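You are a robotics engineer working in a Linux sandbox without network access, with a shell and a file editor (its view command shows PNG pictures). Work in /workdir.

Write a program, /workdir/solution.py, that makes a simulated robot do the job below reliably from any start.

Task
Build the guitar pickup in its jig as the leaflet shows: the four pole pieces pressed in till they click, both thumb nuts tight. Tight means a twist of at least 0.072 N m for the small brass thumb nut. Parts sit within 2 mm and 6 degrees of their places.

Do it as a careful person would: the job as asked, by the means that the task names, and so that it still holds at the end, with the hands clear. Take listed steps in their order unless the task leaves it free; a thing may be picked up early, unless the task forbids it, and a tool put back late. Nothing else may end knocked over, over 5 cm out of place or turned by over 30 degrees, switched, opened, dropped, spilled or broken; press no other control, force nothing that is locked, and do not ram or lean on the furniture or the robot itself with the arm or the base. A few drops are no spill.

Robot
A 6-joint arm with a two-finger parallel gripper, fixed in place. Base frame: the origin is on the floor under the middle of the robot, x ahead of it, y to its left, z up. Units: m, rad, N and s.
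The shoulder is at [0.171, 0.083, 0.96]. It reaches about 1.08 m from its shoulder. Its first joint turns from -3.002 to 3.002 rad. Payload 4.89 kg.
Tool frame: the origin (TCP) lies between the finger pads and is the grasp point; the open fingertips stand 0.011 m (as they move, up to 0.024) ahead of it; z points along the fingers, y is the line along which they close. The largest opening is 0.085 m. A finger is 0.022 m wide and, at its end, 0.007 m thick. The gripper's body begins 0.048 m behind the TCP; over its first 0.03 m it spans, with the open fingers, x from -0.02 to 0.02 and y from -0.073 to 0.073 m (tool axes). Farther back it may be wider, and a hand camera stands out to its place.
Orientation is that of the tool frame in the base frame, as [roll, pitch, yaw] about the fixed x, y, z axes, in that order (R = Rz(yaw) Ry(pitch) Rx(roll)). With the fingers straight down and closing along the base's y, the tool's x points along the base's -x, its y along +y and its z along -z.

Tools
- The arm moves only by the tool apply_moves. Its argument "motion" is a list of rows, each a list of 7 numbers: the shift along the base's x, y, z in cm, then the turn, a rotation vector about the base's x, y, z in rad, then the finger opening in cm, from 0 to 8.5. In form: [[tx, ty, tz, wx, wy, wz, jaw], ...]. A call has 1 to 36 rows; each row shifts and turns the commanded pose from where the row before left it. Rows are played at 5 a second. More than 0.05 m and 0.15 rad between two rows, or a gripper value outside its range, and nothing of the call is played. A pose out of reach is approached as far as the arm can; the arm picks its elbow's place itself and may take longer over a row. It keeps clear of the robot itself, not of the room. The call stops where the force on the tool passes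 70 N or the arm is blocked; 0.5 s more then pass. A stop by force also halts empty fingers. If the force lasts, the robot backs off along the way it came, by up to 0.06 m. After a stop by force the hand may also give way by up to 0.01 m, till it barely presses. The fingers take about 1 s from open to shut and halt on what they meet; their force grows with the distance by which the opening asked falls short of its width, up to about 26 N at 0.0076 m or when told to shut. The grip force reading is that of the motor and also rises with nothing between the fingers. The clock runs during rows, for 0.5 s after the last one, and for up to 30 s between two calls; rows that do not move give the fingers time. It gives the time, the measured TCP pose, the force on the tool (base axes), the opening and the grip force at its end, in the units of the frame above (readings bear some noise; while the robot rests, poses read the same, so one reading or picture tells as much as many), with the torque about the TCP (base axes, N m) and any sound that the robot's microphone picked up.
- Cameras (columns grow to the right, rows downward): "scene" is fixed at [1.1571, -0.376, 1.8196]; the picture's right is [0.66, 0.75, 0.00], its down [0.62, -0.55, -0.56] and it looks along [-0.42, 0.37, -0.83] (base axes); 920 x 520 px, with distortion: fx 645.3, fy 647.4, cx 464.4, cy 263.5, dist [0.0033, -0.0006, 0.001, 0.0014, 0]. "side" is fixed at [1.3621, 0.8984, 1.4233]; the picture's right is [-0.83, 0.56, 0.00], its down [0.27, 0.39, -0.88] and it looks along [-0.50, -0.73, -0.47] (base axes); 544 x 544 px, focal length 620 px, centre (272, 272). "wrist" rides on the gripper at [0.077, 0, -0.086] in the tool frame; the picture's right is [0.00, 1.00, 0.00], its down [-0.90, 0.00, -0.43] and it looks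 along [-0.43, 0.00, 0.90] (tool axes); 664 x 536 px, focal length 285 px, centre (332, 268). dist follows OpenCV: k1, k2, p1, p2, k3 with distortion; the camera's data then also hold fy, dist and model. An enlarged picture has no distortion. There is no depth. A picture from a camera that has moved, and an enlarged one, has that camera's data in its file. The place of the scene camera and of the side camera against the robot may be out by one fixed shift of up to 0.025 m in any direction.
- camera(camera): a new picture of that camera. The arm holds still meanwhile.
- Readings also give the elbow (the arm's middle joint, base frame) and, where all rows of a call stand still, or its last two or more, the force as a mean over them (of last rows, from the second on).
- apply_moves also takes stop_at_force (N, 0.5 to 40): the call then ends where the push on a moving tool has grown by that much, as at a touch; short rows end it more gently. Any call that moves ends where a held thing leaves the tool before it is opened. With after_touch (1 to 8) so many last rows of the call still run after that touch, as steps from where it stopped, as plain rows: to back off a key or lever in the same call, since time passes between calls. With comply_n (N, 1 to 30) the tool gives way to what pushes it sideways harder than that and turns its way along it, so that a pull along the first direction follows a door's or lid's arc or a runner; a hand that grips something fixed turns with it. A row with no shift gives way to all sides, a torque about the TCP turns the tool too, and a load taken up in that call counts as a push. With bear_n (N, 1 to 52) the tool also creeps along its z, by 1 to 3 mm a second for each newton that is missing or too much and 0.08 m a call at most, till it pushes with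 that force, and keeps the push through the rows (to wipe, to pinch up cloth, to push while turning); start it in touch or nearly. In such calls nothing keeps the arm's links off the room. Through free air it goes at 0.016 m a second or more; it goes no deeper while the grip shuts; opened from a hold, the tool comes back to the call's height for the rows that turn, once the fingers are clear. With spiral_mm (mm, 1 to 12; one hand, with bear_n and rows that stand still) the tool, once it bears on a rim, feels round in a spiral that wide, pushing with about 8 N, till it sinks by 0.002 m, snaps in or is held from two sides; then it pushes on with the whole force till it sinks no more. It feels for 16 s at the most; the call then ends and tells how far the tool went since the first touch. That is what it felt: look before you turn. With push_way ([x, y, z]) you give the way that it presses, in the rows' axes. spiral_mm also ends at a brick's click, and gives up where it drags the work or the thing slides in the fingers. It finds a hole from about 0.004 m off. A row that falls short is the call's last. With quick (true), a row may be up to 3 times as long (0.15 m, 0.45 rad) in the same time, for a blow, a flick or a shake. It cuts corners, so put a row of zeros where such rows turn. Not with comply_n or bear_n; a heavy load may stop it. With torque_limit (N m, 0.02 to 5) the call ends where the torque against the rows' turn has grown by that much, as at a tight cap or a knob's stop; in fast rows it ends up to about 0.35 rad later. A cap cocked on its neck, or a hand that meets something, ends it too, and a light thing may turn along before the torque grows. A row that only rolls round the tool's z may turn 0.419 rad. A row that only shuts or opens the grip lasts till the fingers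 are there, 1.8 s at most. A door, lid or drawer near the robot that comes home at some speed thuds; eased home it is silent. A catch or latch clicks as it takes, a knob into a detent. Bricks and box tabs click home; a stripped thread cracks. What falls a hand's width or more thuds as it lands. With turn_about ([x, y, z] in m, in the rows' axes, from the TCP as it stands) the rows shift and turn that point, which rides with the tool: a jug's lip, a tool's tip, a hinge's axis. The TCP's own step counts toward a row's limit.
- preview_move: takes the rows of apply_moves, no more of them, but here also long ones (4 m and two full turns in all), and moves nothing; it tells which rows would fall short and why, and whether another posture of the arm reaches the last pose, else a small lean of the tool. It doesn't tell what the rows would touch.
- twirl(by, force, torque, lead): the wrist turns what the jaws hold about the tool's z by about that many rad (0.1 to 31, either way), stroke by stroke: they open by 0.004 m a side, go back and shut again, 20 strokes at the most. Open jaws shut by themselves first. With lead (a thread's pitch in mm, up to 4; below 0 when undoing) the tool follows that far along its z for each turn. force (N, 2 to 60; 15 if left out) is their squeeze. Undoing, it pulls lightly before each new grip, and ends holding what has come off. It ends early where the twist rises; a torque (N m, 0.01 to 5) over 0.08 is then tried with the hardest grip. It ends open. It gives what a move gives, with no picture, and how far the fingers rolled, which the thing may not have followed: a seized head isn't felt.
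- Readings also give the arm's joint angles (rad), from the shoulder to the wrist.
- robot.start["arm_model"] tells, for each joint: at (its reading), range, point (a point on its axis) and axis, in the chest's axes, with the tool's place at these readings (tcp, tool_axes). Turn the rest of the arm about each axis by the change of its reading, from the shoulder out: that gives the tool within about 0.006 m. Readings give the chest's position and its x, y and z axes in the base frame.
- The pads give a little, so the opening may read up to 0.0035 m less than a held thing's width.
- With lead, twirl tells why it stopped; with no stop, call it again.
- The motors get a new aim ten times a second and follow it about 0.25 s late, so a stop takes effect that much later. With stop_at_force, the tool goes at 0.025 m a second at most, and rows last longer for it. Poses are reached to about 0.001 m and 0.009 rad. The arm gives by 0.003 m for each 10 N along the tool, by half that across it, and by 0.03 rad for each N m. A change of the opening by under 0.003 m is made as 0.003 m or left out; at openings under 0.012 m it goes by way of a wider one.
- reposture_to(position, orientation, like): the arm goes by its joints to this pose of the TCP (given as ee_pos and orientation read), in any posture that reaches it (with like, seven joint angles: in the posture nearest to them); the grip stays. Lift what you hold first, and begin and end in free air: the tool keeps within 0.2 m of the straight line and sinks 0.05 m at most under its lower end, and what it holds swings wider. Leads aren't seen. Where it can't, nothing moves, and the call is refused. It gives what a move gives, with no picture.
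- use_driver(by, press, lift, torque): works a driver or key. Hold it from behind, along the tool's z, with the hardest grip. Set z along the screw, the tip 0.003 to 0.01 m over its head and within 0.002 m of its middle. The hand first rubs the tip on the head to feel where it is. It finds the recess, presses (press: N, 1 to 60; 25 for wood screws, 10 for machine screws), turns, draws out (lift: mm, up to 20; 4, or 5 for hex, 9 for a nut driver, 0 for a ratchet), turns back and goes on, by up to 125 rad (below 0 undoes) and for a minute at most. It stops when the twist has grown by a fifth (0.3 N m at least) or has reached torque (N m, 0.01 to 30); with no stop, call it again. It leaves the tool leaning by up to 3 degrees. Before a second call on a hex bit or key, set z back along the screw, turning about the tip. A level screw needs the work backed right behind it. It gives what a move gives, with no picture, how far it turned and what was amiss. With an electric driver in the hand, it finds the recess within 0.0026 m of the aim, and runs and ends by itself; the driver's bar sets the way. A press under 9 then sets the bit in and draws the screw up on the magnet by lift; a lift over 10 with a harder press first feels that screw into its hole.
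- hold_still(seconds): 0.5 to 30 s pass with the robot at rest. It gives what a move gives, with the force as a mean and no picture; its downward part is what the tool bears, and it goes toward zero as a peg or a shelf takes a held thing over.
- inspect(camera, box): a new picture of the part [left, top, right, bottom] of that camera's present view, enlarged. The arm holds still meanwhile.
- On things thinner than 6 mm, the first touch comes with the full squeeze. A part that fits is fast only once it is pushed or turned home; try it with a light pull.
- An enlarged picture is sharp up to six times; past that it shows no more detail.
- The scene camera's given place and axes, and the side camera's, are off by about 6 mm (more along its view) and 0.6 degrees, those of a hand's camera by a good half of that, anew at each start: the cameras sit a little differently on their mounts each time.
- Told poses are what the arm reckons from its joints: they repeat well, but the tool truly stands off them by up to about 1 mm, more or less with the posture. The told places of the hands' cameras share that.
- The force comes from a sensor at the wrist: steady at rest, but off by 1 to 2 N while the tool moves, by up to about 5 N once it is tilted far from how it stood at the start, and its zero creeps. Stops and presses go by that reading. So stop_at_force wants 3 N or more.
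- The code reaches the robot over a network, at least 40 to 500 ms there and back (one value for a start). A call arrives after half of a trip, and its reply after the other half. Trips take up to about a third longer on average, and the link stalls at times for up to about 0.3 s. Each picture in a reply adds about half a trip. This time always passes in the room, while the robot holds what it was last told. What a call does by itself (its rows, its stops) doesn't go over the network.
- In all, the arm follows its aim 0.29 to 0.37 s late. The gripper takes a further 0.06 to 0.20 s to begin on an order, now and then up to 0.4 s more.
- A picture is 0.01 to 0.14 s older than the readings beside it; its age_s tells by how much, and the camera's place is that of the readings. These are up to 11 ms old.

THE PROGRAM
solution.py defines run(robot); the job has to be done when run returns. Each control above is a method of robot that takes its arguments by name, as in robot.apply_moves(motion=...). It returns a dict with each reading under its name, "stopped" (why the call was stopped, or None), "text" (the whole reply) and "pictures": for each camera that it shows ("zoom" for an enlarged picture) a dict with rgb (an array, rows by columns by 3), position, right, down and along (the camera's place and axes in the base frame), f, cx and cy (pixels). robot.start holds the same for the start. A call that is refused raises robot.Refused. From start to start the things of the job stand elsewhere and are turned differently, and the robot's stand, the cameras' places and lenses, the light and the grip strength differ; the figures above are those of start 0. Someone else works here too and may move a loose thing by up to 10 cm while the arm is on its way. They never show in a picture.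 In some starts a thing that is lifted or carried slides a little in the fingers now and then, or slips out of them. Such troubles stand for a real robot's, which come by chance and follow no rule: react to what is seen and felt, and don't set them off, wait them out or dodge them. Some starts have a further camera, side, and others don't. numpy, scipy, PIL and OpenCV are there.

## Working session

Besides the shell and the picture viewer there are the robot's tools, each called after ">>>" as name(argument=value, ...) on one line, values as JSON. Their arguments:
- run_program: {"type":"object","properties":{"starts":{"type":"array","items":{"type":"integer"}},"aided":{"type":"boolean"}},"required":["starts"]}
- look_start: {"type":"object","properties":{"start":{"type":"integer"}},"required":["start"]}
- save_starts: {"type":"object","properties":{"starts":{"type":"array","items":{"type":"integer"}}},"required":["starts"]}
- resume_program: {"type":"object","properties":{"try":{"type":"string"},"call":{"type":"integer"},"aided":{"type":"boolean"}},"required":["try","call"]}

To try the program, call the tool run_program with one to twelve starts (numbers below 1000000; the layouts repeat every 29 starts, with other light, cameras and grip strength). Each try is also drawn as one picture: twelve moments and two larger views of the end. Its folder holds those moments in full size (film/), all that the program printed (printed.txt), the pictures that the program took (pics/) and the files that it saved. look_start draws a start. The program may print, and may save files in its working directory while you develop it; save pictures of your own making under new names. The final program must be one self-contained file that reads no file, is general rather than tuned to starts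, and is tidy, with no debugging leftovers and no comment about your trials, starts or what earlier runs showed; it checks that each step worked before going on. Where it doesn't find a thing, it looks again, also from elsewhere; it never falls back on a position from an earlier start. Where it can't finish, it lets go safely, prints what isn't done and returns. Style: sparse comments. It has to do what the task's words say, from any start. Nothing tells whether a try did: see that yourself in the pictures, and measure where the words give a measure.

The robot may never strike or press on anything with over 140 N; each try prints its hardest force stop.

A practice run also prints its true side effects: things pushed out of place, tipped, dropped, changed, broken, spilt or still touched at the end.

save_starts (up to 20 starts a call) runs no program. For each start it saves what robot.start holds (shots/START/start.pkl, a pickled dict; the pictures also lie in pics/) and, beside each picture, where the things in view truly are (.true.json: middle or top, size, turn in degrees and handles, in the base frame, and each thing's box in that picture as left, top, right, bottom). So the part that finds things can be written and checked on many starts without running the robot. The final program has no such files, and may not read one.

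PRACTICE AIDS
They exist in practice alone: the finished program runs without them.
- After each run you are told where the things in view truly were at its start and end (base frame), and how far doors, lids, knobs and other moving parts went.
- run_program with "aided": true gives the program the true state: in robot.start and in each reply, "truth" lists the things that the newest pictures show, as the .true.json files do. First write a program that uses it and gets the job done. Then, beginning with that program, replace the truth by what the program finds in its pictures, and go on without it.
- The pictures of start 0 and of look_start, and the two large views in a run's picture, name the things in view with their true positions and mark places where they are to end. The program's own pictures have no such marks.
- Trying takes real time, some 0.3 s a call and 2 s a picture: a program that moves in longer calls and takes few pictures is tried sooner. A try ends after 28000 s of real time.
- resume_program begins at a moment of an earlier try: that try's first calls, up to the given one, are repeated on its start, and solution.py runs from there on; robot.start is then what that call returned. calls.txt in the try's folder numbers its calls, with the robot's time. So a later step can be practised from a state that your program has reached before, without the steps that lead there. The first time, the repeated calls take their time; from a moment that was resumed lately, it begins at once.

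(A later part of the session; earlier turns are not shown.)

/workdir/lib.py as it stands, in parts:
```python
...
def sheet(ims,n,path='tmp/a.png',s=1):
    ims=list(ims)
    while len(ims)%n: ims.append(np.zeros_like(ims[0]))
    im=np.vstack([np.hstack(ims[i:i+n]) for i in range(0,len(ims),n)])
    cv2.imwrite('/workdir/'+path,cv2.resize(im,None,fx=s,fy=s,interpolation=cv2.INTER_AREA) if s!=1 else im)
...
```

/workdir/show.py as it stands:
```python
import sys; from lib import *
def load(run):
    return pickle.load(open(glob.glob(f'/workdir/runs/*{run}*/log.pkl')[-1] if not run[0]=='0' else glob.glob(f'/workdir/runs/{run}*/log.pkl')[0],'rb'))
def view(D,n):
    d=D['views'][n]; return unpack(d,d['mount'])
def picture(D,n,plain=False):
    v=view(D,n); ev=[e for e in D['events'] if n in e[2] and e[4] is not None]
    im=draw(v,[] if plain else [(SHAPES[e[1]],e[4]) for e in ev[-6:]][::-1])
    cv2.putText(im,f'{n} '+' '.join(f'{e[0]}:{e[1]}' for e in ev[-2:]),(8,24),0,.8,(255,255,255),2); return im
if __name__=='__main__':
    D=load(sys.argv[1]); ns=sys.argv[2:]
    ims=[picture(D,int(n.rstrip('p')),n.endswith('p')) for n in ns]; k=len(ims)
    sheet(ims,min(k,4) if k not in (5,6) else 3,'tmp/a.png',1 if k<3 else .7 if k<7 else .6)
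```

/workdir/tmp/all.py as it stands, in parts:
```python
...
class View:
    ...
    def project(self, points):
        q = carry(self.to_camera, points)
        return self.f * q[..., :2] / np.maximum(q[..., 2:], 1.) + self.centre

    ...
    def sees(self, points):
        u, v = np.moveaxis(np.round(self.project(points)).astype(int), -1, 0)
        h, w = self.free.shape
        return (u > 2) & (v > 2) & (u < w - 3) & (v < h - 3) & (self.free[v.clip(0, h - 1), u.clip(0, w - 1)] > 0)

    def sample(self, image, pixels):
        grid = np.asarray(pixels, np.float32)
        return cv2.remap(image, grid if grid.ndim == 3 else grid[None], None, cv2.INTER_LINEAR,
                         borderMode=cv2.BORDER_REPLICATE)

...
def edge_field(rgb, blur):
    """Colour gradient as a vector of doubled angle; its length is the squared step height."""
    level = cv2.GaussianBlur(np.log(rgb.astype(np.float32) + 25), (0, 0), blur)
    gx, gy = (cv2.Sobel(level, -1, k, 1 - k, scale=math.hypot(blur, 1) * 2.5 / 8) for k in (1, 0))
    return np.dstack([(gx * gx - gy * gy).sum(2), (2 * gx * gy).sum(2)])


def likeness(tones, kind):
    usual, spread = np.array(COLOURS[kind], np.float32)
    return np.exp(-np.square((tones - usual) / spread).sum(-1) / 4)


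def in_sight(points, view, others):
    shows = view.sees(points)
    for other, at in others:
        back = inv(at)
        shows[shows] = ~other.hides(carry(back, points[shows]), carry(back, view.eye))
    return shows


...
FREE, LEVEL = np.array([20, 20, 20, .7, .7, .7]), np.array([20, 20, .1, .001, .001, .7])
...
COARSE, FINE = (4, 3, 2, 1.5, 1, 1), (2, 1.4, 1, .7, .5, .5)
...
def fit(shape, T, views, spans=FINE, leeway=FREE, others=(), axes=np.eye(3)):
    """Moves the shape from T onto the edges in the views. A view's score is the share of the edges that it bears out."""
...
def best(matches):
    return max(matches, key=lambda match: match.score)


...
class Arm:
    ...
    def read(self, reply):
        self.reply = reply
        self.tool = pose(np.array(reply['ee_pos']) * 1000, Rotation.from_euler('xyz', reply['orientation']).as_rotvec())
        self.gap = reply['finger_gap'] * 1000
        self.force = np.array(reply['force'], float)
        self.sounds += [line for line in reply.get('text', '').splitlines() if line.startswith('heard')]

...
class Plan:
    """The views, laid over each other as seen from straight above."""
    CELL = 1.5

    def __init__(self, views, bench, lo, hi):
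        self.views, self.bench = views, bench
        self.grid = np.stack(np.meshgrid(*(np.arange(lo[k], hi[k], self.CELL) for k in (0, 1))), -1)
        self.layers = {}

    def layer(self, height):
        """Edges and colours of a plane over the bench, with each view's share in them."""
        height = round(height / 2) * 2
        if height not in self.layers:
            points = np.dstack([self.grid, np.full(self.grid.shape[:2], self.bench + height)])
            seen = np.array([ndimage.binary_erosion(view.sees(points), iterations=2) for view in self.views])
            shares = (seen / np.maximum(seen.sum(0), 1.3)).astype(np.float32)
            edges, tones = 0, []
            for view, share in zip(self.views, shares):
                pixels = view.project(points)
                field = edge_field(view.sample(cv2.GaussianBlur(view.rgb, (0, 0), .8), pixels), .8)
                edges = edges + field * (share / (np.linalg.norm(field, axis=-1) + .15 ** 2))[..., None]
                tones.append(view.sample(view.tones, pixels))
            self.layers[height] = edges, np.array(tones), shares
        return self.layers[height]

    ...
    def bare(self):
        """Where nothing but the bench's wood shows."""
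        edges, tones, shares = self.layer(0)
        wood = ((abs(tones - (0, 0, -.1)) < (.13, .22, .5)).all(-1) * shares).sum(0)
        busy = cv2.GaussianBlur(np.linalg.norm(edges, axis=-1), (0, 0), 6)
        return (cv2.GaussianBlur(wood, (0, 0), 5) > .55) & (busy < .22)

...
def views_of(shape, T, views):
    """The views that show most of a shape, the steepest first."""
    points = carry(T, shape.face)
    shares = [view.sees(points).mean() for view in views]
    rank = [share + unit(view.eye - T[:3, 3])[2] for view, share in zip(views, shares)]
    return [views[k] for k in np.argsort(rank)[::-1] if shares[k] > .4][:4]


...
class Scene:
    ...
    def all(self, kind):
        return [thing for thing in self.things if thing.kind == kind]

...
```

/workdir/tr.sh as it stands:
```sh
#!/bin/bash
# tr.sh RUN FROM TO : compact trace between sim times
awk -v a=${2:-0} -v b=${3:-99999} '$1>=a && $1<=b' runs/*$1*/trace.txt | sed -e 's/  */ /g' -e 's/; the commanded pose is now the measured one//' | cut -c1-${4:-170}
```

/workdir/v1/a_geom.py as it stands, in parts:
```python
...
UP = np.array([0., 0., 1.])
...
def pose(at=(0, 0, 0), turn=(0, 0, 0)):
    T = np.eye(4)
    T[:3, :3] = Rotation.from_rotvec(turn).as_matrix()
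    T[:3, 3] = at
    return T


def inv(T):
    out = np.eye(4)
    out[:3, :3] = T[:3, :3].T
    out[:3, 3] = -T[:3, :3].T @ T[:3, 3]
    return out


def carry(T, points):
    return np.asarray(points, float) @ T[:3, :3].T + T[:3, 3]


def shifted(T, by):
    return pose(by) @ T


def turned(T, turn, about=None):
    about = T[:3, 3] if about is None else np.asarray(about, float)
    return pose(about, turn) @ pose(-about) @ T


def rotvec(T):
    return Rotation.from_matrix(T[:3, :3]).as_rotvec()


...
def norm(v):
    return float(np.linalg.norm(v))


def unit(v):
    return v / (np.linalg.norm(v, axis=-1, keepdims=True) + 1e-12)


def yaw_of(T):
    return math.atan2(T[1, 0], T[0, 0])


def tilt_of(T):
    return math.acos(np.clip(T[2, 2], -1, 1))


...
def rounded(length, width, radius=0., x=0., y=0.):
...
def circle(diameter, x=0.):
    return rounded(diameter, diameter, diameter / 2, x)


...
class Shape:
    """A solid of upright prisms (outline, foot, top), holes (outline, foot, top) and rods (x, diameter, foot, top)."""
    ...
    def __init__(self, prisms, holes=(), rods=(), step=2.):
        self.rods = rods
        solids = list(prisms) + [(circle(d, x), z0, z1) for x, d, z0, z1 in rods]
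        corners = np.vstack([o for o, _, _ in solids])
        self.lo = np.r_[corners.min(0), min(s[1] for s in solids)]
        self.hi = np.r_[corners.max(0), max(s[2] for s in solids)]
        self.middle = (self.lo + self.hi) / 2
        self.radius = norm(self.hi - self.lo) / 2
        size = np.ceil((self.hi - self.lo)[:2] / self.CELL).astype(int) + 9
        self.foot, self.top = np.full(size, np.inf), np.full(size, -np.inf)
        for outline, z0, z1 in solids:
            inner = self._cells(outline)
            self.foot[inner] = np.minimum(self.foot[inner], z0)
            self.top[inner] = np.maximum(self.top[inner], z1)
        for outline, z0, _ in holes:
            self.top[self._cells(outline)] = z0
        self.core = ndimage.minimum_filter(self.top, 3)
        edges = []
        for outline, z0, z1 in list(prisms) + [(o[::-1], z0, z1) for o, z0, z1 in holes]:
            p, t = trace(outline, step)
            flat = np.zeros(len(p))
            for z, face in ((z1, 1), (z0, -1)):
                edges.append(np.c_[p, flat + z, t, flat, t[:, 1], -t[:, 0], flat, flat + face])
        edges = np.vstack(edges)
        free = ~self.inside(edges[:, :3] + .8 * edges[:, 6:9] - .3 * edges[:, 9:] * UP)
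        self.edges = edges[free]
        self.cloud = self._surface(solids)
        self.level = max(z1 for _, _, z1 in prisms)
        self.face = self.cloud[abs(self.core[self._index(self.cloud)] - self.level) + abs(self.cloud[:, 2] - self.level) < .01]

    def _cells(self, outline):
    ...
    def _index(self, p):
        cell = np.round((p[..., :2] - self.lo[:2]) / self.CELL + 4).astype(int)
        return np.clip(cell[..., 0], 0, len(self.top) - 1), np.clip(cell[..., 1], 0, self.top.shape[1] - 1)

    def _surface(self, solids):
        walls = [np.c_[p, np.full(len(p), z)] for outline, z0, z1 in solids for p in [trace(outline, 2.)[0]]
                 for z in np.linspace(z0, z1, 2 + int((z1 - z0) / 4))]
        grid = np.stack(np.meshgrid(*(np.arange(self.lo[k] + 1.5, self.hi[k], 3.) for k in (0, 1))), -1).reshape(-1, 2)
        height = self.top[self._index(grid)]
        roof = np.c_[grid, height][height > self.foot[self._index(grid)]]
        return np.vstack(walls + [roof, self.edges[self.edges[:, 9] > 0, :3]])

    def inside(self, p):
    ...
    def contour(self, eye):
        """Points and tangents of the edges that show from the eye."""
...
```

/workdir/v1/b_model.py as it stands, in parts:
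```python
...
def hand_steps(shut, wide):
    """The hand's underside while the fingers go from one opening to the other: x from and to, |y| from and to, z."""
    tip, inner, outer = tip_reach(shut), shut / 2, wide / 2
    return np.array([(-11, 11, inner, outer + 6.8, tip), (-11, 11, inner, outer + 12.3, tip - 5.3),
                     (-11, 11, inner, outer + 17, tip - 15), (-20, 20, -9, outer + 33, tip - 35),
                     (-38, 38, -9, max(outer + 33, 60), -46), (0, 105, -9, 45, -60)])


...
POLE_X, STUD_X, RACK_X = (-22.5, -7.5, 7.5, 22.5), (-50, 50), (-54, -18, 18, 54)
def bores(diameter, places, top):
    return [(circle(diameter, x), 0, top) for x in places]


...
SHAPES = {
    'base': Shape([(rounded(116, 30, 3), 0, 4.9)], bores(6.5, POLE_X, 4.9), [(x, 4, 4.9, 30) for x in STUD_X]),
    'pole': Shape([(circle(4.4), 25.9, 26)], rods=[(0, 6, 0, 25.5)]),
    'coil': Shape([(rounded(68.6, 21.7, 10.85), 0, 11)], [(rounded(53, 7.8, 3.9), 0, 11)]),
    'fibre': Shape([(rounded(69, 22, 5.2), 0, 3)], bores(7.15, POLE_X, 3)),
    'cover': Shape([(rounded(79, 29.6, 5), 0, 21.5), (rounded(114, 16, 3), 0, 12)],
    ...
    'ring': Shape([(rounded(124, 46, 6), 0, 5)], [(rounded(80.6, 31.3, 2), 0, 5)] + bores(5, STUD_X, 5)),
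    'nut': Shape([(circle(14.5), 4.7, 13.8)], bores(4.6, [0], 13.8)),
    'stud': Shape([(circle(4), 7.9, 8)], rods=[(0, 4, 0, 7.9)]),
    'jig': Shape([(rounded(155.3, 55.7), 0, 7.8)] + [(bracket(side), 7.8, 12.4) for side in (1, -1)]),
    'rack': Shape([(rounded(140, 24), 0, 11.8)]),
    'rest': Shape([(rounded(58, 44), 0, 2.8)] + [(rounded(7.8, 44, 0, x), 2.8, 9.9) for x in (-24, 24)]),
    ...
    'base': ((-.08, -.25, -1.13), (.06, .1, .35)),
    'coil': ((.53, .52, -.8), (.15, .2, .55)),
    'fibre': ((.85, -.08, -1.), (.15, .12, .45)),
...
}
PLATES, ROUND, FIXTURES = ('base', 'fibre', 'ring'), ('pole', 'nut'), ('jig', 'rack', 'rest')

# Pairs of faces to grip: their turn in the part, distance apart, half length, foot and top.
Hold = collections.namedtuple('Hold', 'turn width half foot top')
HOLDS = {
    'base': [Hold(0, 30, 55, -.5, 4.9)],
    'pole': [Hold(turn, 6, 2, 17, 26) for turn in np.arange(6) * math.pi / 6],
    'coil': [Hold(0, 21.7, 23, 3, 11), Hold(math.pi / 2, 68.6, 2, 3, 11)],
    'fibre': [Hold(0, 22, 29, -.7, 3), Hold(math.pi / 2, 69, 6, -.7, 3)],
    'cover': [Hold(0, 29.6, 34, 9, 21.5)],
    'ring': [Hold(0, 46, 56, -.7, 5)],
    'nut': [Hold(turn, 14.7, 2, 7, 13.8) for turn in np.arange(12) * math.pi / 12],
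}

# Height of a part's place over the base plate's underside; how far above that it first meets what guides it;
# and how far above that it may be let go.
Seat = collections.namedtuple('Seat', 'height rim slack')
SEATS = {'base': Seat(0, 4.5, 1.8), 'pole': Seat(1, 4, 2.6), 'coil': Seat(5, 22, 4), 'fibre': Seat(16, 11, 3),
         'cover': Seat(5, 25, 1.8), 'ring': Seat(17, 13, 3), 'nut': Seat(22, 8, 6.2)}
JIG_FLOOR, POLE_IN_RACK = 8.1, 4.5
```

>>> run_program(starts=[43,47,35], aided=true)

```text
start 43: the program ran to its end; ended at 250 s after 183 calls; force stops 0; side effects: none; picture: runs/023_start43/film.png
truly, at the start (base frame, m): studded base plate middle [0.719, 0.131, 0.885], turned -90.0 degrees; copper coil middle [0.694, -0.076, 0.865], turned -125.0 degrees; red fibre plate middle [0.912, 0.01, 0.868], turned -28.0 degrees; cream pickup cover middle [0.86, 0.132, 0.871], turned 5.0 degrees; wooden mounting ring middle [0.73, -0.216, 0.872], turned -93.0 degrees; steel pole piece middle [0.75, 0.019, 0.877], turned -90.0 degrees; steel pole piece middle [0.75, -0.017, 0.877], turned -90.0 degrees; steel pole piece middle [0.75, -0.053, 0.877], turned -90.0 degrees; steel pole piece middle [0.75, -0.089, 0.877], turned -90.0 degrees; small brass thumb nut middle [0.787, 0.082, 0.867], turned -137.0 degrees; small brass thumb nut middle [0.793, -0.031, 0.867], turned -18.0 degrees; pickup leaflet middle [0.822, 0.425, 0.993], turned -88.0 degrees
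truly, at the end (base frame, m): studded base plate middle [0.86, -0.035, 0.883], turned -90.0 degrees; copper coil middle [0.694, -0.076, 0.865], turned -125.0 degrees; red fibre plate middle [0.909, -0.135, 0.861], turned 45.0 degrees; cream pickup cover middle [0.86, 0.132, 0.871], turned 5.0 degrees; wooden mounting ring middle [0.73, -0.216, 0.872], turned -93.0 degrees; steel pole piece middle [0.835, -0.02, 0.881], turned -152.0 degrees; steel pole piece middle [0.862, -0.008, 0.876], turned -25.0 degrees; steel pole piece middle [0.809, -0.045, 0.873], turned -23.0 degrees; steel pole piece middle [0.789, -0.046, 0.863], turned 25.0 degrees; small brass thumb nut middle [0.787, 0.082, 0.867], turned -137.0 degrees; small brass thumb nut middle [0.793, -0.031, 0.867], turned -18.0 degrees; cross-head screwdriver middle [1.05, -0.127, 0.872], turned 10.0 degrees; outer bass tuning key middle [0.963, -0.334, 0.896], turned to 0.0 degrees (shut 0.0, open 360.0); outer bass string post middle [0.991, -0.326, 0.923], turned to 0.0 degrees (shut 0.0, open 360.0); tin face plate middle [1.03, 0.14, 0.86], turned -88.0 degrees; outer treble string post middle [1.016, -0.319, 0.923], turned to -0.0 degrees (shut 0.0, open 360.0)
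truly, parts that move: outer bass string post turns from 0 (shut) to 360 (open) degrees: 0 at the start, 0 to 0 on the way, 0 at the end; outer bass tuning key turns from 0 (shut) to 360 (open) degrees: 0 at the start, 0 to 0 on the way, 0 at the end; outer treble string post turns from 0 (shut) to 360 (open) degrees: -0 at the start, -0 to -0 on the way, -0 at the end; inner bass string post turns from 0 (shut) to 360 (open) degrees: 0 at the start, 0 to 0 on the way, 0 at the end; inner bass tuning key turns from 0 (shut) to 360 (open) degrees: 0 at the start, 0 to 0 on the way, 0 at the end; outer treble tuning key turns from 0 (shut) to 360 (open) degrees: -0 at the start, -0 to -0 on the way, -0 at the end
223 ring 42
243 pole piece 49 [0.862, -0.008, 0.876] -25.0 90 [0.006, 0.006, 0.026]
247 pole piece 51 [0.789, -0.046, 0.863] 25.0 90 [0.006, 0.006, 0.026]
cpu 23 views 53 calls 130

start 47: the program ran to its end; ended at 305 s after 217 calls; force stops 0; side effects: none; picture: runs/023_start47/film.png
truly, at the start (base frame, m): studded base plate middle [0.64, 0.107, 0.875], turned 82.0 degrees; copper coil middle [0.753, 0.152, 0.865], turned -120.0 degrees; red fibre plate middle [0.802, -0.003, 0.873], turned -118.0 degrees; cream pickup cover middle [0.843, 0.128, 0.871], turned -74.0 degrees; wooden mounting ring middle [0.699, -0.187, 0.871], turned -88.0 degrees; steel pole piece middle [0.7, 0.019, 0.877], turned -90.0 degrees; steel pole piece middle [0.7, -0.017, 0.877], turned -90.0 degrees; steel pole piece middle [0.7, -0.053, 0.877], turned -90.0 degrees; steel pole piece middle [0.7, -0.089, 0.877], turned -90.0 degrees; small brass thumb nut middle [0.775, 0.086, 0.867], turned -130.0 degrees; small brass thumb nut middle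 [0.814, -0.315, 0.867], turned -110.0 degrees
truly, at the end (base frame, m): studded base plate middle [0.81, -0.035, 0.883], turned 90.0 degrees; copper coil middle [0.753, 0.152, 0.865], turned -120.0 degrees; red fibre plate middle [0.862, -0.132, 0.861], turned -135.0 degrees; cream pickup cover middle [0.843, 0.128, 0.871], turned -74.0 degrees; wooden mounting ring middle [0.699, -0.187, 0.871], turned -88.0 degrees; steel pole piece middle [0.762, -0.022, 0.873], turned -63.0 degrees; steel pole piece middle [0.813, -0.033, 0.876], turned -53.0 degrees; steel pole piece middle [0.786, -0.029, 0.881], turned -39.0 degrees; steel pole piece middle [0.745, -0.084, 0.863], turned -144.0 degrees; small brass thumb nut middle [0.775, 0.086, 0.867], turned -130.0 degrees; small brass thumb nut middle [0.814, -0.315, 0.867], turned -110.0 degrees; cross-head screwdriver middle [1.0, -0.127, 0.872], turned 10.0 degrees; outer bass tuning key middle [0.913, -0.334, 0.896], turned to 0.0 degrees (shut 0.0, open 360.0); inner bass tuning key middle [0.927, -0.382, 0.896], turned to 0.0 degrees (shut 0.0, open 360.0); tin face plate middle [0.98, 0.14, 0.86], turned -88.0 degrees; bench dog middle [1.095, -0.18, 0.849], turned -90.0 degrees
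truly, parts that move: outer bass tuning key turns from 0 (shut) to 360 (open) degrees: 0 at the start, 0 to 0 on the way, 0 at the end; inner bass tuning key turns from 0 (shut) to 360 (open) degrees: 0 at the start, 0 to 0 on the way, 0 at the end; outer treble tuning key turns from 0 (shut) to 360 (open) degrees: -0 at the start, -0 to -0 on the way, -0 at the end; outer bass string post turns from 0 (shut) to 360 (open) degrees: 0 at the start, 0 to 0 on the way, 0 at the end; outer treble string post turns from 0 (shut) to 360 (open) degrees: -0 at the start, -0 to -0 on the way, -0 at the end; inner bass string post turns from 0 (shut) to 360 (open) degrees: 0 at the start, 0 to 0 on the way, 0 at the end
122 Trying again: the arm did not get through
274 ring 52
296 pole piece 59 [0.813, -0.033, 0.876] -53.0 90 [0.006, 0.006, 0.026]
301 pole piece 61 [0.745, -0.084, 0.863] -144.0 90 [0.006, 0.006, 0.026]
cpu 26 views 63 calls 154

start 35: the program ran to its end; ended at 409 s after 233 calls; force stops 0; side effects: none; picture: runs/023_start35/film.png
truly, at the start (base frame, m): studded base plate middle [0.76, 0.118, 0.883], turned 180.0 degrees; copper coil middle [0.797, 0.014, 0.865], turned -56.0 degrees; red fibre plate middle [0.874, 0.0, 0.874], turned 44.0 degrees; cream pickup cover middle [0.862, 0.137, 0.871], turned -92.0 degrees; wooden mounting ring middle [0.715, -0.214, 0.871], turned -93.0 degrees; steel pole piece middle [0.75, 0.019, 0.877], turned -90.0 degrees; steel pole piece middle [0.75, -0.017, 0.877], turned -90.0 degrees; steel pole piece middle [0.75, -0.053, 0.877], turned -90.0 degrees; steel pole piece middle [0.75, -0.089, 0.877], turned -90.0 degrees; small brass thumb nut middle [0.794, -0.107, 0.867],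 turned 81.0 degrees; small brass thumb nut middle [0.91, 0.085, 0.867], turned -147.0 degrees; pickup leaflet middle [0.835, 0.425, 0.993], turned -90.0 degrees
truly, at the end (base frame, m): studded base plate middle [0.86, -0.035, 0.883], turned -90.0 degrees; copper coil middle [0.797, 0.014, 0.865], turned -56.0 degrees; red fibre plate middle [0.908, -0.132, 0.861], turned 45.0 degrees; cream pickup cover middle [0.862, 0.137, 0.871], turned -92.0 degrees; wooden mounting ring middle [0.715, -0.214, 0.871], turned -93.0 degrees; steel pole piece middle [0.779, -0.023, 0.863], turned 124.0 degrees; steel pole piece middle [0.843, -0.046, 0.875], turned -81.0 degrees; steel pole piece middle [0.853, -0.039, 0.886], turned -46.0 degrees; steel pole piece middle [0.799, -0.078, 0.863], turned -79.0 degrees; small brass thumb nut middle [0.794, -0.107, 0.867], turned 81.0 degrees; small brass thumb nut middle [0.91, 0.085, 0.867], turned -147.0 degrees; cross-head screwdriver middle [1.05, -0.127, 0.872], turned 10.0 degrees; tin face plate middle [1.03, 0.14, 0.86], turned -88.0 degrees; bench dog middle [1.145, -0.18, 0.849], turned -90.0 degrees; bench dog middle [1.145, 0.12, 0.849], turned -80.0 degrees; sanding block middle [1.22, -0.01, 0.875], turned -10.0 degrees
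truly, parts that move: outer bass string post turns from 0 (shut) to 360 (open) degrees: 0 at the start, 0 to 0 on the way, 0 at the end; outer bass tuning key turns from 0 (shut) to 360 (open) degrees: 0 at the start, 0 to 0 on the way, 0 at the end; outer treble string post turns from 0 (shut) to 360 (open) degrees: -0 at the start, -0 to -0 on the way, -0 at the end; inner bass string post turns from 0 (shut) to 360 (open) degrees: 0 at the start, 0 to 0 on the way, 0 at the end; inner bass tuning key turns from 0 (shut) to 360 (open) degrees: 0 at the start, 0 to 0 on the way, 0 at the end
164 Trying again: the base plate is no longer where it was
358 pole the arm did not get through
361 ring 54
387 pole piece 61 [0.779, -0.023, 0.863] 124.0 90 [0.006, 0.006, 0.026]
395 pole piece 63 [0.843, -0.046, 0.875] -81.0 68 [0.006, 0.006, 0.026]
401 pole piece 65 [0.799, -0.078, 0.863] -79.0 90 [0.006, 0.006, 0.026]
cpu 27 views 67 calls 166
```

```bash
cd /workdir
python - <<'EOF'
from show import *
A=load('023_start43'); B=load('023_start47'); C=load('023_start35')
sheet([picture(A,49,1),picture(A,51,1),picture(B,59,1),picture(B,61,1),picture(C,61,1),picture(C,63,1),picture(C,65,1),picture(C,54,1)],4,s=.6)
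EOF
./tr.sh 023_start47 105 135; ./tr.sh 023_start35 135 185 | tail -22;  ./tr.sh 023_start35 345 360
```

```text
 106.5 v21 identify base (640.2 106.6 860.2 y1.43 t0.00) [0.74 0.73]
 106.5 v21 > pick base(640.2 106.6 860.2 y1.43 t0.00) Grip(c1.2 [637.4 86.78 883.91] yaw1.43 lean0.00 shut30.0 wide37.0 bite4.7 bench1 direct1)
 110.4 v22 fit pick base (640.2 106.8 860.1 y1.43 t0.00) d [-0.05 0.23 -0.06 -0.14 0. -0.08] s [0.77]
 112.8 v22 feel 0 short 0.72 at [636.5 86.3 883.1] F [-0.7 -0.2 1.5] ()
 117.0 v23 fit check_held base (639.6 107.5 895.4 y1.42 t0.00) d [ 0.23 0.54 -0.68 0.58 -0.02 -0.61] s [0.78]
 117.0 v23 check_held [-21.22 -0.15 24.28] [ 0. -0. -0.01] gap 29.9
 117.0 v23 > lower_onto (810.2 -35.7 868.3 y1.57 t0.00)
 121.7 v23 !! [] stopped in row 2: the held thing left the tool gap 0.0 [809.9 -57.8 905.5]
 121.7 v23 #### Trying again: the arm did not get through
 121.7 v23 > recover
 123.3 v23 > install base 0
 123.3 v23 > search_again base
 136.2 v22 feel 1 short 0.59 at [775.3 111.3 882.6] F [ 0. 0.6 -0.2] ()
 142.6 v23 fit check_held base (758.8 110.9 904.3 y-0.01 t0.45) d [-0.4 -0.15 0.6 -2.79 0.03 -0.49] s [0.73]
 142.6 v23 check_held [15.62 -1.05 16.68] [-0.45 -0. -0. ] gap 29.0
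 142.6 v23 > set_down
 153.2 v23 feel 1 short 16.15 at [ 781.1 -335.1 888.9] F [1.8 1.3 3.1] ()
 153.2 v23 > let_go
 156.9 v23 > take base(765.4 -328.9 859.3 y-0.00 t0.00) (859.5 -36.2 867.3 y1.57 t0.00)
 163.5 v25 identify base None None
 163.5 v25 #### Trying again: the base plate is no longer where it was
 163.5 v25 > recover
 166.3 v25 > install base 0
 166.3 v25 > search_again base
 180.9 v29 identify fibre (907.5 -133.4 859.6 y0.78 t0.05) [0.85 0.8 ]
 180.9 v29 identify ring (715.2 -214.2 867.1 y1.51 t0.20) [0.75 0.76]
 180.9 v29 identify cover (862.0 136.0 859.3 y1.53 t0.00) [0.74 0.72 0.73]
 180.9 v29 identify coil (797.1 13.3 859.3 y2.17 t0.00) [0.87 0.9 0.82 0.75]
 180.9 v29 identify nut (909.9 83.6 859.3 y-0.10 t0.00) [0.69 0.77 0.68]
 180.9 v29 identify nut (793.7 -107.8 859.3 y0.08 t0.00) [0.68 0.74 0.69]
 180.9 v29 identify base (766.3 -320.0 859.3 y0.01 t0.00) [0.68]
 346.4 v53 feel 0 short -0.14 at [749.8 -90.4 904.6] F [ 0. 1.3 -0.1] ()
 351.7 v54 fit check_held pole (749.4 -90.3 900.6 y0.00 t0.00) d [-0.29 0.04 -0. -0. -0. -0. ] s [0.78]
 351.7 v54 check_held [ 0.31 0.04 41.03] [-0. 0. 0.] gap 5.9
 357.5 v54 !! [] stopped in row 2: the held thing left the tool gap 0.0 [787.3 -77.1 926. ]
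 357.5 v54 #### pole the arm did not get through
```

View /workdir/tmp/a.png

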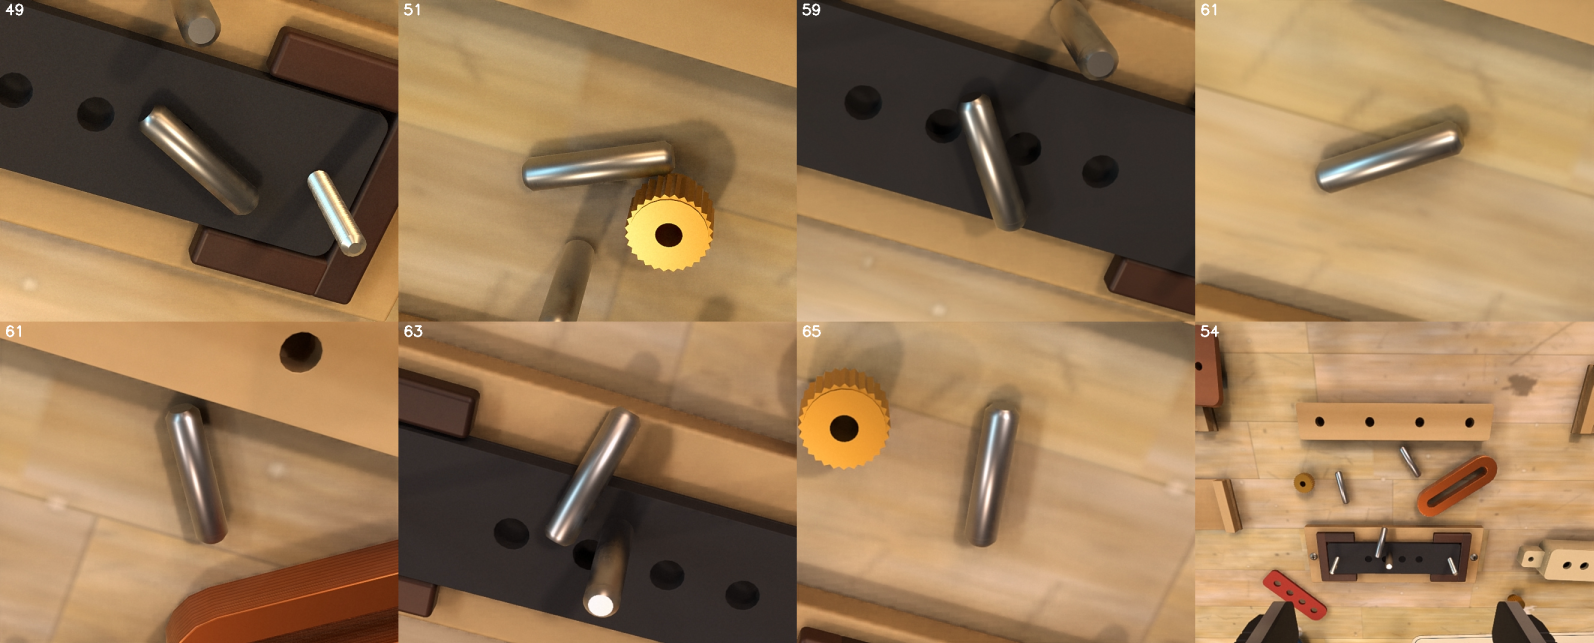

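```bash
cd /workdir && rm -rf v2 && cp -r src v2 && python - <<'EOF'
import re
p='src/a_geom.py'; s=open(p).read()
s=s.replace('''        self.cloud = self._surface(solids)
        self.level = max(z1 for _, _, z1 in prisms)
        self.face = self.cloud[abs(self.core[self._index(self.cloud)] - self.level) + abs(self.cloud[:, 2] - self.level) < .01]
''','''        self.cloud = self._surface(solids)
        self.body = self._interior()
''')
s=s.replace('''        height = self.top[self._index(grid)]
        roof = np.c_[grid, height][height > self.foot[self._index(grid)]]
        return np.vstack(walls + [roof, self.edges[self.edges[:, 9] > 0, :3]])
''','''        foot, top = self.foot[self._index(grid)], self.top[self._index(grid)]
        return np.vstack(walls + [np.c_[grid, z][top > foot] for z in (foot, top)] + [self.edges[self.edges[:, 9] > 0, :3]])

    def _interior(self, depth=1.2, count=500):
        points = np.random.default_rng(0).uniform(self.lo, self.hi, (60 * count, 3))
        around = depth * np.vstack([np.eye(3), -np.eye(3)])
        return points[self.inside(points[:, None] + around).all(1)][:count]
''')
open(p,'w').write(s)

p='src/b_model.py'; s=open(p).read()
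s=s.replace('''                     (-38, 38, -9, max(outer + 33, 60), -46), (0, 105, -9, 45, -60)])''','''                     (-22, 22, -9, max(outer + 33, 60), -46), (-42, 42, -9, 45, -74), (0, 105, -9, 45, -60)])''')
s=s.replace("""    'pole': Shape([(circle(4.4), 25.9, 26)], rods=[(0, 6, 0, 25.5)]),""","""    'pole': Shape([(circle(4.4), 0, 26)], rods=[(0, 6, .5, 25.5)]),""")
s=s.replace("""    'nut': Shape([(circle(14.5), 4.7, 13.8)], bores(4.6, [0], 13.8)),""","""    'nut': Shape([(circle(14.5), 4.7, 13.8), (circle(9), 0, 4.7)], bores(4.6, [0], 13.8),
                 [(0, 14.5, 4.7, 13.8), (0, 9, 0, 4.7)]),""")
s=s.replace("""    'rack': Shape([(rounded(140, 24), 0, 11.8)]),""","""    'rack': Shape([(rounded(140, 24), 0, 11.8)], [(circle(6.8, x), 4.5, 11.8) for x in RACK_X]),""")
s=s.replace("""    'coil': ((.53,""","""    'pole': ((-.05, -.17, -.5), (.07, .12, .45)),
    'coil': ((.53,""")
a=s.index("PLATES, ROUND, FIXTURES"); b=s.index("# Height of a part's place")
s=s[:a]+'''PLATES, ROUND, FIXTURES = ('base', 'fibre', 'ring'), ('pole', 'nut'), ('jig', 'rack', 'rest')
REVERSIBLE = ('pole', 'coil', 'fibre', 'ring')
QUARTER = math.pi / 2

# The rolls about its own x at which a part comes to rest, and from how far past such a roll it falls back to it.
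LIES = {'base': (0, 2.11), 'pole': (0, QUARTER), 'coil': (0, QUARTER), 'fibre': (0,), 'cover': (0, QUARTER, math.pi),
        'ring': (0,), 'nut': (0, QUARTER, math.pi)}
TIPS = {'base': 1.15, 'pole': 0, 'coil': .85, 'fibre': 1.1, 'cover': .7, 'ring': 1.1, 'nut': 0}


def lowest(shape, T):
    return carry(T, shape.cloud)[:, 2].min()


@functools.cache
def resting(kind, roll):
    """A thing's pose where it lies at that roll on the plane z = 0, with its middle over the origin."""
    T = pose(turn=(roll, 0, 0))
    return shifted(T, -np.r_[carry(T, SHAPES[kind].middle)[:2], lowest(SHAPES[kind], T)])


def end_for_end(kind, T):
    return T @ turned(np.eye(4), (0, math.pi, 0), SHAPES[kind].middle)


def tidied(kind, T):
    """Of the poses that look alike, the most upright one, with its y pointing upward if it has toppled."""
    if kind in REVERSIBLE and T[2, 2] < 0:
        T = end_for_end(kind, T)
    return T @ pose(turn=(0, 0, math.atan2(-T[2, 0], T[2, 1]) if kind in ROUND else math.pi * (T[2, 1] < -.5)))


def nearest_lie(kind, T):
    return min(LIES.get(kind, (0,)), key=lambda roll: abs(roll - tilt_of(T)))


class Hold:
    """Two faces to grip; their frame lies midway between their upper brims, with y across them."""

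    def __init__(self, brim, width, half_length, height, overlap=0., roll=0., turn=0., cost=0.):
        self.frame = pose(brim, (-roll, 0, 0)) @ pose(turn=(0, 0, turn))
        self.width, self.half_length, self.height, self.depth, self.cost = width, half_length, height, height + overlap, cost


HOLDS = {
    'base': [Hold((0, 0, 4.9), 30, 55, 4.9, .5), Hold((0, 15, 2.45), 4.9, 35, 12, roll=QUARTER)]
    + [Hold((x, 0, 30), 4, 2, 13, turn=QUARTER, cost=4) for x in STUD_X],
    'pole': [Hold((0, 0, 26), 6, 2, 9), Hold((0, 0, 13), 6, 11, 3, .5, QUARTER, QUARTER),
             Hold((0, 1, 13), 26, 1, 3, 1.5, QUARTER, cost=1)],
    'coil': [Hold((0, 0, 11), 21.7, 23, 8), Hold((0, 0, 11), 68.6, 2, 8, turn=QUARTER, cost=.7),
             Hold((0, 10.85, 5.5), 11, 23, 10, roll=QUARTER)],
    'fibre': [Hold((0, 0, 3), 22, 29, 3, .7), Hold((0, 0, 3), 69, 6, 3, .7, turn=QUARTER, cost=.7),
              Hold((0, 11, 1.5), 3, 29, 8, roll=QUARTER)],
    'cover': [Hold((0, 0, 21.5), 29.6, 34, 12.5), Hold((0, 0, 21.5), 79, 9, 8, turn=QUARTER, cost=3),
              Hold((0, 14.8, 10.75), 21.5, 34, 12, roll=QUARTER), Hold((0, 0, 0), 29.6, 34, 12, roll=math.pi)],
    'ring': [Hold((0, 0, 5), 46, 56, 5, .7), Hold((0, 23, 2.5), 5, 56, 9, roll=QUARTER)]
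    + [Hold((x, 0, 5), 21.7, 3, 5, .7, turn=QUARTER, cost=3) for x in (-51.15, 51.15)],
    'nut': [Hold((0, 0, 13.8), 14.7, 2, 6.8), Hold((0, 0, 9.2), 14.7, 4, 5, roll=QUARTER, turn=QUARTER),
            Hold((0, 2, 6.9), 13.8, 3, 6, roll=QUARTER, cost=1), Hold((0, 0, 4.7), 14.7, 2, 7, roll=math.pi)],
}

# Where, in a toppled round part's frame, the pads' lower corner goes to turn it by a right angle; and the hand's lean.
CORNERS = {('pole', QUARTER): (0, -3, 20), ('nut', QUARTER): (0, -7.25, 13), ('nut', math.pi): (0, 2.5, 13.8)}
TIPPING_LEAN = 1.

'''+s[b:]
open(p,'w').write(s)
EOF
cat > src/f_find.py <<'EOF'


# ---------------------------------------------------------------- finding things

@functools.cache
def template(kind, roll):
    """How a lying thing shows from about above: edge points by height with their normals' angles, and points on and around it."""
    shape, T = SHAPES[kind], resting(kind, roll)
    edges = []
    for azimuth in np.arange(6) * math.pi / 3:
        way = np.array([.3 * math.cos(azimuth), .3 * math.sin(azimuth), 1])
        points, tangents = shape.contour(carry(inv(T), 900 * way))
        tangents = tangents @ T[:3, :3].T
        tangents -= np.outer(tangents[:, 2], way)
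        edges.append(np.c_[carry(T, points), np.arctan2(tangents[:, 0], -tangents[:, 1])])
    edges = np.vstack(edges)
    band = (edges[:, 2].max() - edges[:, 2]) // 4.5
    rims = [edges[band == k] for k in np.unique(band) if np.mean(band == k) > .08]
    grid = np.mgrid[-90:90, -90:90, :1].reshape(3, -1).T
    apart = cKDTree(carry(T, shape.cloud)[:, :2]).query(grid[:, :2], distance_upper_bound=5)[0]
    return rims, carry(T, shape.body), grid[abs(apart - 4) < .6]


class Plan:
    """The views, laid over each other as seen from straight above."""

    def __init__(self, views, bench, lo, hi, cell=1.5):
        self.views, self.bench, self.cell = views, bench, cell
        self.grid = np.stack(np.meshgrid(*(np.arange(lo[k], hi[k], cell) for k in (0, 1))), -1)
        self.smooth = [cv2.GaussianBlur(view.rgb, (0, 0), .5 * cell * view.f / (view.eye[2] - bench)) for view in views]
        self.layers = {}

    def layer(self, height):
        """Edges and colours of a plane over the bench, with each view's share in them."""
        height = round(height / 2) * 2
        if height not in self.layers:
            points = np.dstack([self.grid, np.full(self.grid.shape[:2], self.bench + height)])
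            seen = np.array([ndimage.binary_erosion(view.sees(points), iterations=2) for view in self.views])
            shares = (seen / np.maximum(seen.sum(0), 1.3)).astype(np.float32)
            edges, tones = 0, []
            for view, smooth, share in zip(self.views, self.smooth, shares):
                pixels = view.project(points)
                field = edge_field(view.sample(smooth, pixels), .8)
                edges = edges + field * (share / (np.linalg.norm(field, axis=-1) + .15 ** 2))[..., None]
                tones.append(view.sample(view.tones, pixels))
            self.layers[height] = edges, np.array(tones), shares
        return self.layers[height]

    def stencil(self, points, weights, yaw, half):
        image = np.zeros((2 * half + 1,) * 2, np.float32)
        cells = np.round(carry(pose(turn=(0, 0, yaw)), points[:, :3])[:, :2] / self.cell).astype(int) + half
        np.add.at(image, (cells[:, 1], cells[:, 0]), weights)
        return cv2.GaussianBlur(image, (0, 0), .7)

    def cells(self, points):
        cells = np.round((np.asarray(points)[..., :2] - self.grid[0, 0]) / self.cell).astype(int)
        return cells[..., 1].clip(0, len(self.grid) - 1), cells[..., 0].clip(0, self.grid.shape[1] - 1)

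    def distance_from(self, points):
        empty = np.ones(self.grid.shape[:2], bool)
        empty[self.cells(points)] = False
        return ndimage.distance_transform_edt(empty) * self.cell

    def bare(self):
        """Where nothing but the bench's wood shows."""
        edges, tones, shares = self.layer(0)
        wood = ((abs(tones - (0, 0, -.1)) < (.13, .22, .5)).all(-1) * shares).sum(0)
        busy = cv2.GaussianBlur(np.linalg.norm(edges, axis=-1), (0, 0), 6)
        return (cv2.GaussianBlur(wood, (0, 0), 5) > .55) & (busy < .22)

    def scores(self, kind, roll, floor, taken):
        """How well a thing fits at each place by its edges and its colour, beside the points that are taken; and at which yaw."""
        shape, (rims, body, around) = SHAPES[kind], template(kind, roll)
        count, half = sum(map(len, rims)), int((shape.radius + 6) / self.cell) + 2
        clear = (self.distance_from(taken) > (1.6 if kind == 'pole' else 3)).astype(np.float32)
        _, tones, shares = self.layer(floor + body[:, 2].mean())
        colour = (likeness(tones, kind) * shares).sum(0) * (1 if kind in PLATES else .4 * clear)
        fields = [[field * clear for field in cv2.split(self.layer(floor + rim[:, 2].mean())[0])] for rim in rims]
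        halves = 1 if roll == 0 or kind in REVERSIBLE else 2
        steps = 1 if kind in ROUND and roll != QUARTER else max(int(shape.radius * 1.2 / self.cell), 8) * halves
        scores, yaws = np.full(colour.shape, -1.), np.zeros(colour.shape)
        for yaw in np.linspace(0, halves * math.pi, steps, endpoint=False):
            patch = self.stencil(body, 1 / len(body), yaw, half) - self.stencil(around, .7 / len(around), yaw, half)
            score = cv2.filter2D(colour, -1, patch)
            for rim, pair in zip(rims, fields):
                for field, part in zip(pair, (np.cos, np.sin)):
                    score += cv2.filter2D(field, -1, self.stencil(rim, part(2 * (rim[:, 3] + yaw)) / count, yaw, half))
            if kind not in PLATES:
                score /= np.maximum(cv2.filter2D(clear, -1, self.stencil(np.vstack(rims), 1 / count, yaw, half)), .5) ** .7
            yaws[score > scores] = yaw
            scores = np.maximum(scores, score)
        return scores, yaws

    def guesses(self, kind, count, taken, roll=0, floor=0):
        """The likeliest poses of a thing that lies at that roll so high over the bench, with their scores."""
        scores, yaws = self.scores(kind, roll, floor, taken)
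        for _ in range(count):
            cell = np.unravel_index(scores.argmax(), scores.shape)
            yield scores[cell], pose((*self.grid[cell], self.bench + floor), (0, 0, yaws[cell])) @ resting(kind, roll)
            scores[np.linalg.norm(self.grid - self.grid[cell], axis=-1) < max(10, SHAPES[kind].radius / 3)] = -1


def views_of(shape, T, views):
    """The views that show most of a shape, the steepest first."""
    points = carry(T, shape.body)
    shares = [view.sees(points).mean() for view in views]
    rank = [share + unit(view.eye - T[:3, 3])[2] for view, share in zip(views, shares)]
    return [views[k] for k in np.argsort(rank)[::-1] if shares[k] > .4][:4]


def colour_score(kind, T, views, others):
    points, scores = carry(T, SHAPES[kind].body), [0]
    for view in views:
        shows = in_sight(points, view, others)
        alike = likeness(view.sample(view.tones, view.project(points))[0], kind)
        scores.append(alike[shows].sum() / max(shows.sum(), len(points) / 2))
    return max(scores)


def levelled(kind, T, floor):
    """The pose in which a thing rests on a level floor, nearest to T."""
    middle = carry(T, SHAPES[kind].middle)
    return pose((*middle[:2], floor), (0, 0, yaw_of(T))) @ resting(kind, nearest_lie(kind, T))


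def fit_leaning(kind, T, views, bench):
    """Tries the ways in which a thing may lean on something, about where it shows at T."""
    shape, eye = SHAPES[kind], views[0].eye
    pivot = shape.body.mean(0)
    middle, tries = carry(T, pivot), []
    pitches = (0,) if kind in ROUND and nearest_lie(kind, T) == QUARTER else (0, .2, -.2, .42, -.42)
    for roll, pitch in itertools.product((0, .2, -.2, .45, -.45, .7, -.7), pitches):
        R = (pose(turn=(0, 0, yaw_of(T))) @ pose(turn=(0, pitch, 0)) @ pose(turn=(nearest_lie(kind, T) + roll, 0, 0))
             @ pose(-pivot))
        z = max(bench - lowest(shape, R), middle[2] + 2)
        at = eye + (middle - eye) * (z - eye[2]) / (middle[2] - eye[2])
        spans = COARSE[2:] if kind in ROUND else (6,) + COARSE[:-1]
        tries.append(fit(shape, shifted(R, at), views[:1], spans, FREE * (1, 1, .3, .3, .3, 1)))
    tries.sort(key=lambda match: -match.score)
    return best(fit(shape, match.pose, views, COARSE[2 * (kind in ROUND):] + FINE) for match in tries[:5])


def footing(shape, T, bench, others):
    """How far a thing floats over the bench and the others, and what share of it lies inside them."""
    cloud, body = carry(T, shape.cloud), carry(T, shape.body)
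    gap, inside = cloud[:, 2].min() - bench, body[:, 2] < bench - 1
    for other, at in others:
        points = carry(inv(at), cloud)
        gap = min(gap, (points[:, 2] - other.top[other.index(points)]).min())
        inside |= other.inside(carry(inv(at), body))
    return gap, inside.mean()


def match_near(kind, guess, views, bench, others):
    """The best pose of a thing near a guess; its score falls where it floats or cuts into something."""
    shape = SHAPES[kind]
    views = views_of(shape, guess, views)
    others = [(s, T) for s, T in others if norm(T[:3, 3] - guess[:3, 3]) < s.radius + shape.radius + 40]
    if not views:
        return Found(guess, 0, 0)
    spans = COARSE[2 * (kind == 'pole'):] + FINE
    matches = [fit(shape, levelled(kind, guess, bench), views, spans, LEVEL, others)]
    raised = lowest(shape, guess) > bench + 2 or abs(tilt_of(guess) - nearest_lie(kind, guess)) > .05
    may_lean = kind not in FIXTURES and (kind in PLATES or raised or matches[0].score < .6)
    if may_lean and colour_score(kind, guess, views, ()) > .15:
        match = best([fit_leaning(kind, guess, views, bench), fit(shape, guess, views, spans)])
        T = tidied(kind, match.pose)
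        level = levelled(kind, T, 0)
        if norm(rotvec(T @ inv(level))) < (.15 if kind in ROUND else .05):
            floor = carry(T, shape.middle)[2] - carry(level, shape.middle)[2]
            if floor < bench + 1.5:
                match = fit(shape, shifted(level, bench * UP), views, spans, LEVEL, others)
            elif kind in ROUND:
                match = fit(shape, shifted(level, floor * UP), views, FINE, LEVEL + (0, 0, 5, 0, 0, 0), others)
        if lowest(shape, match.pose) < bench + 48:
            matches.append(match)
    found = []
    for match in matches:
        gap, inside = footing(shape, match.pose, bench, others) if kind not in FIXTURES else (0, 0)
        doubt = .1 * (gap > 2.5 and kind not in PLATES) + max(inside - .1, 0)
        found.append(Found(tidied(kind, match.pose), match.score - doubt, colour_score(kind, match.pose, views, others)))
    return best(found)


Found = collections.namedtuple('Found', 'pose score colour')


def convincing(kind, found):
    alike = found.score > (.4 if kind in FIXTURES else .45) and found.score + found.colour > (.85 if kind == 'jig' else 1.05)
    return alike or found.score > .66 and found.colour > .05
EOF
sed -i 's/_index/index/g' src/a_geom.py; cat tmp/det.py
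```

```text
import sys; sys.path.insert(0,'/workdir')
from lib import *
import time
M=pickle.load(open('tmp/mounts.pkl','rb')); GT=pickle.load(open('tmp/gt.pkl','rb'))
for s in map(int,sys.argv[1:]):
    D=pickle.load(open(f'runs/010_start{s}/log.pkl','rb')); t0=time.time()
    J=[g[1] for g in GT[s] if g[0]=='jig'][0][:3,3]
    W=[unpack(p) for t,p in D['log'] if t=='wide']
    pairs=landmarks(W); m=calibrate(pairs); P,miss=triangulate(pairs,m); b=commonest_height(P[abs(miss)<.6],2.5)
    for v in W: v.remount(m)
    sc=Scene(); sc.bench=b; sc.search(Plan(W,b,(600,-330),(1060,370)),['jig'])
    print(s,'rough',round(b,1),len(P),[t.pose[:3,3]-J for t in sc.things],round(time.time()-t0)); t0=time.time()
    V=[unpack(p) for t,p in D['log']]
    pairs=landmarks(V); m=calibrate(pairs); P,miss=triangulate(pairs,m); b=commonest_height(P[abs(miss)<.4],1.2)
    for v in V: v.remount(m)
    sc=Scene(); sc.bench=b; sc.plan=Plan(V[3:7],b,J+(-240,-340,0),J+(160,300,0)); sc.search(sc.plan,Scene.COUNTS); sc.note_clutter(P[abs(miss)<.4]); sc.raise_by(860-b)
    G=[(n,T) for n,T,_ in GT[s]]+[('rest',pose(J+(a,b,0))) for a,b in ((-45,-165),(-125,-165),(-125,165))]
    print('   ',round(b,1),' '.join('%s %.1f'%(t.kind,min(norm(carry(t.pose,(0,0,3))-carry(T,(0,0,3)))+30*norm(t.pose[:3,2]-T[:3,2]) for n,T in G if n==t.kind)) for t in sc.things),len(sc.clutter),round(time.time()-t0))
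    pl=sc.plan; pts=np.dstack([pl.grid,np.full(pl.grid.shape[:2],b)]); sh=pl.layer(0)[2]
    im=sum(v.sample(v.rgb,v.project(pts))*w[...,None] for v,w in zip(pl.views,sh)).astype(np.uint8)[...,::-1].copy()
    im[~pl.bare]//=2; im[pl.cells(sc.points())]=(0,255,0); im[pl.cells(sc.clutter)]=(0,0,255)
    g=P[(abs(miss)<.4)&(P[:,2]>b+35)]; im[pl.cells(g)]=(255,0,255)
    for T in sc.free_spots(35,22,J)[:1]+sc.free_spots(62,35,J)[:1]: im[pl.cells(carry(T,np.outer(np.arange(-35,35),(1,0,0))))]=(255,0,0)
    cv2.imwrite(f'tmp/plan{s}.png',im); sc.plan.views=None; sc.plan.layers={}
    pickle.dump(dict(things=[(t.kind,t.pose) for t in sc.things],clutter=sc.clutter),open(f'tmp/scene{s}.pkl','wb'))
```

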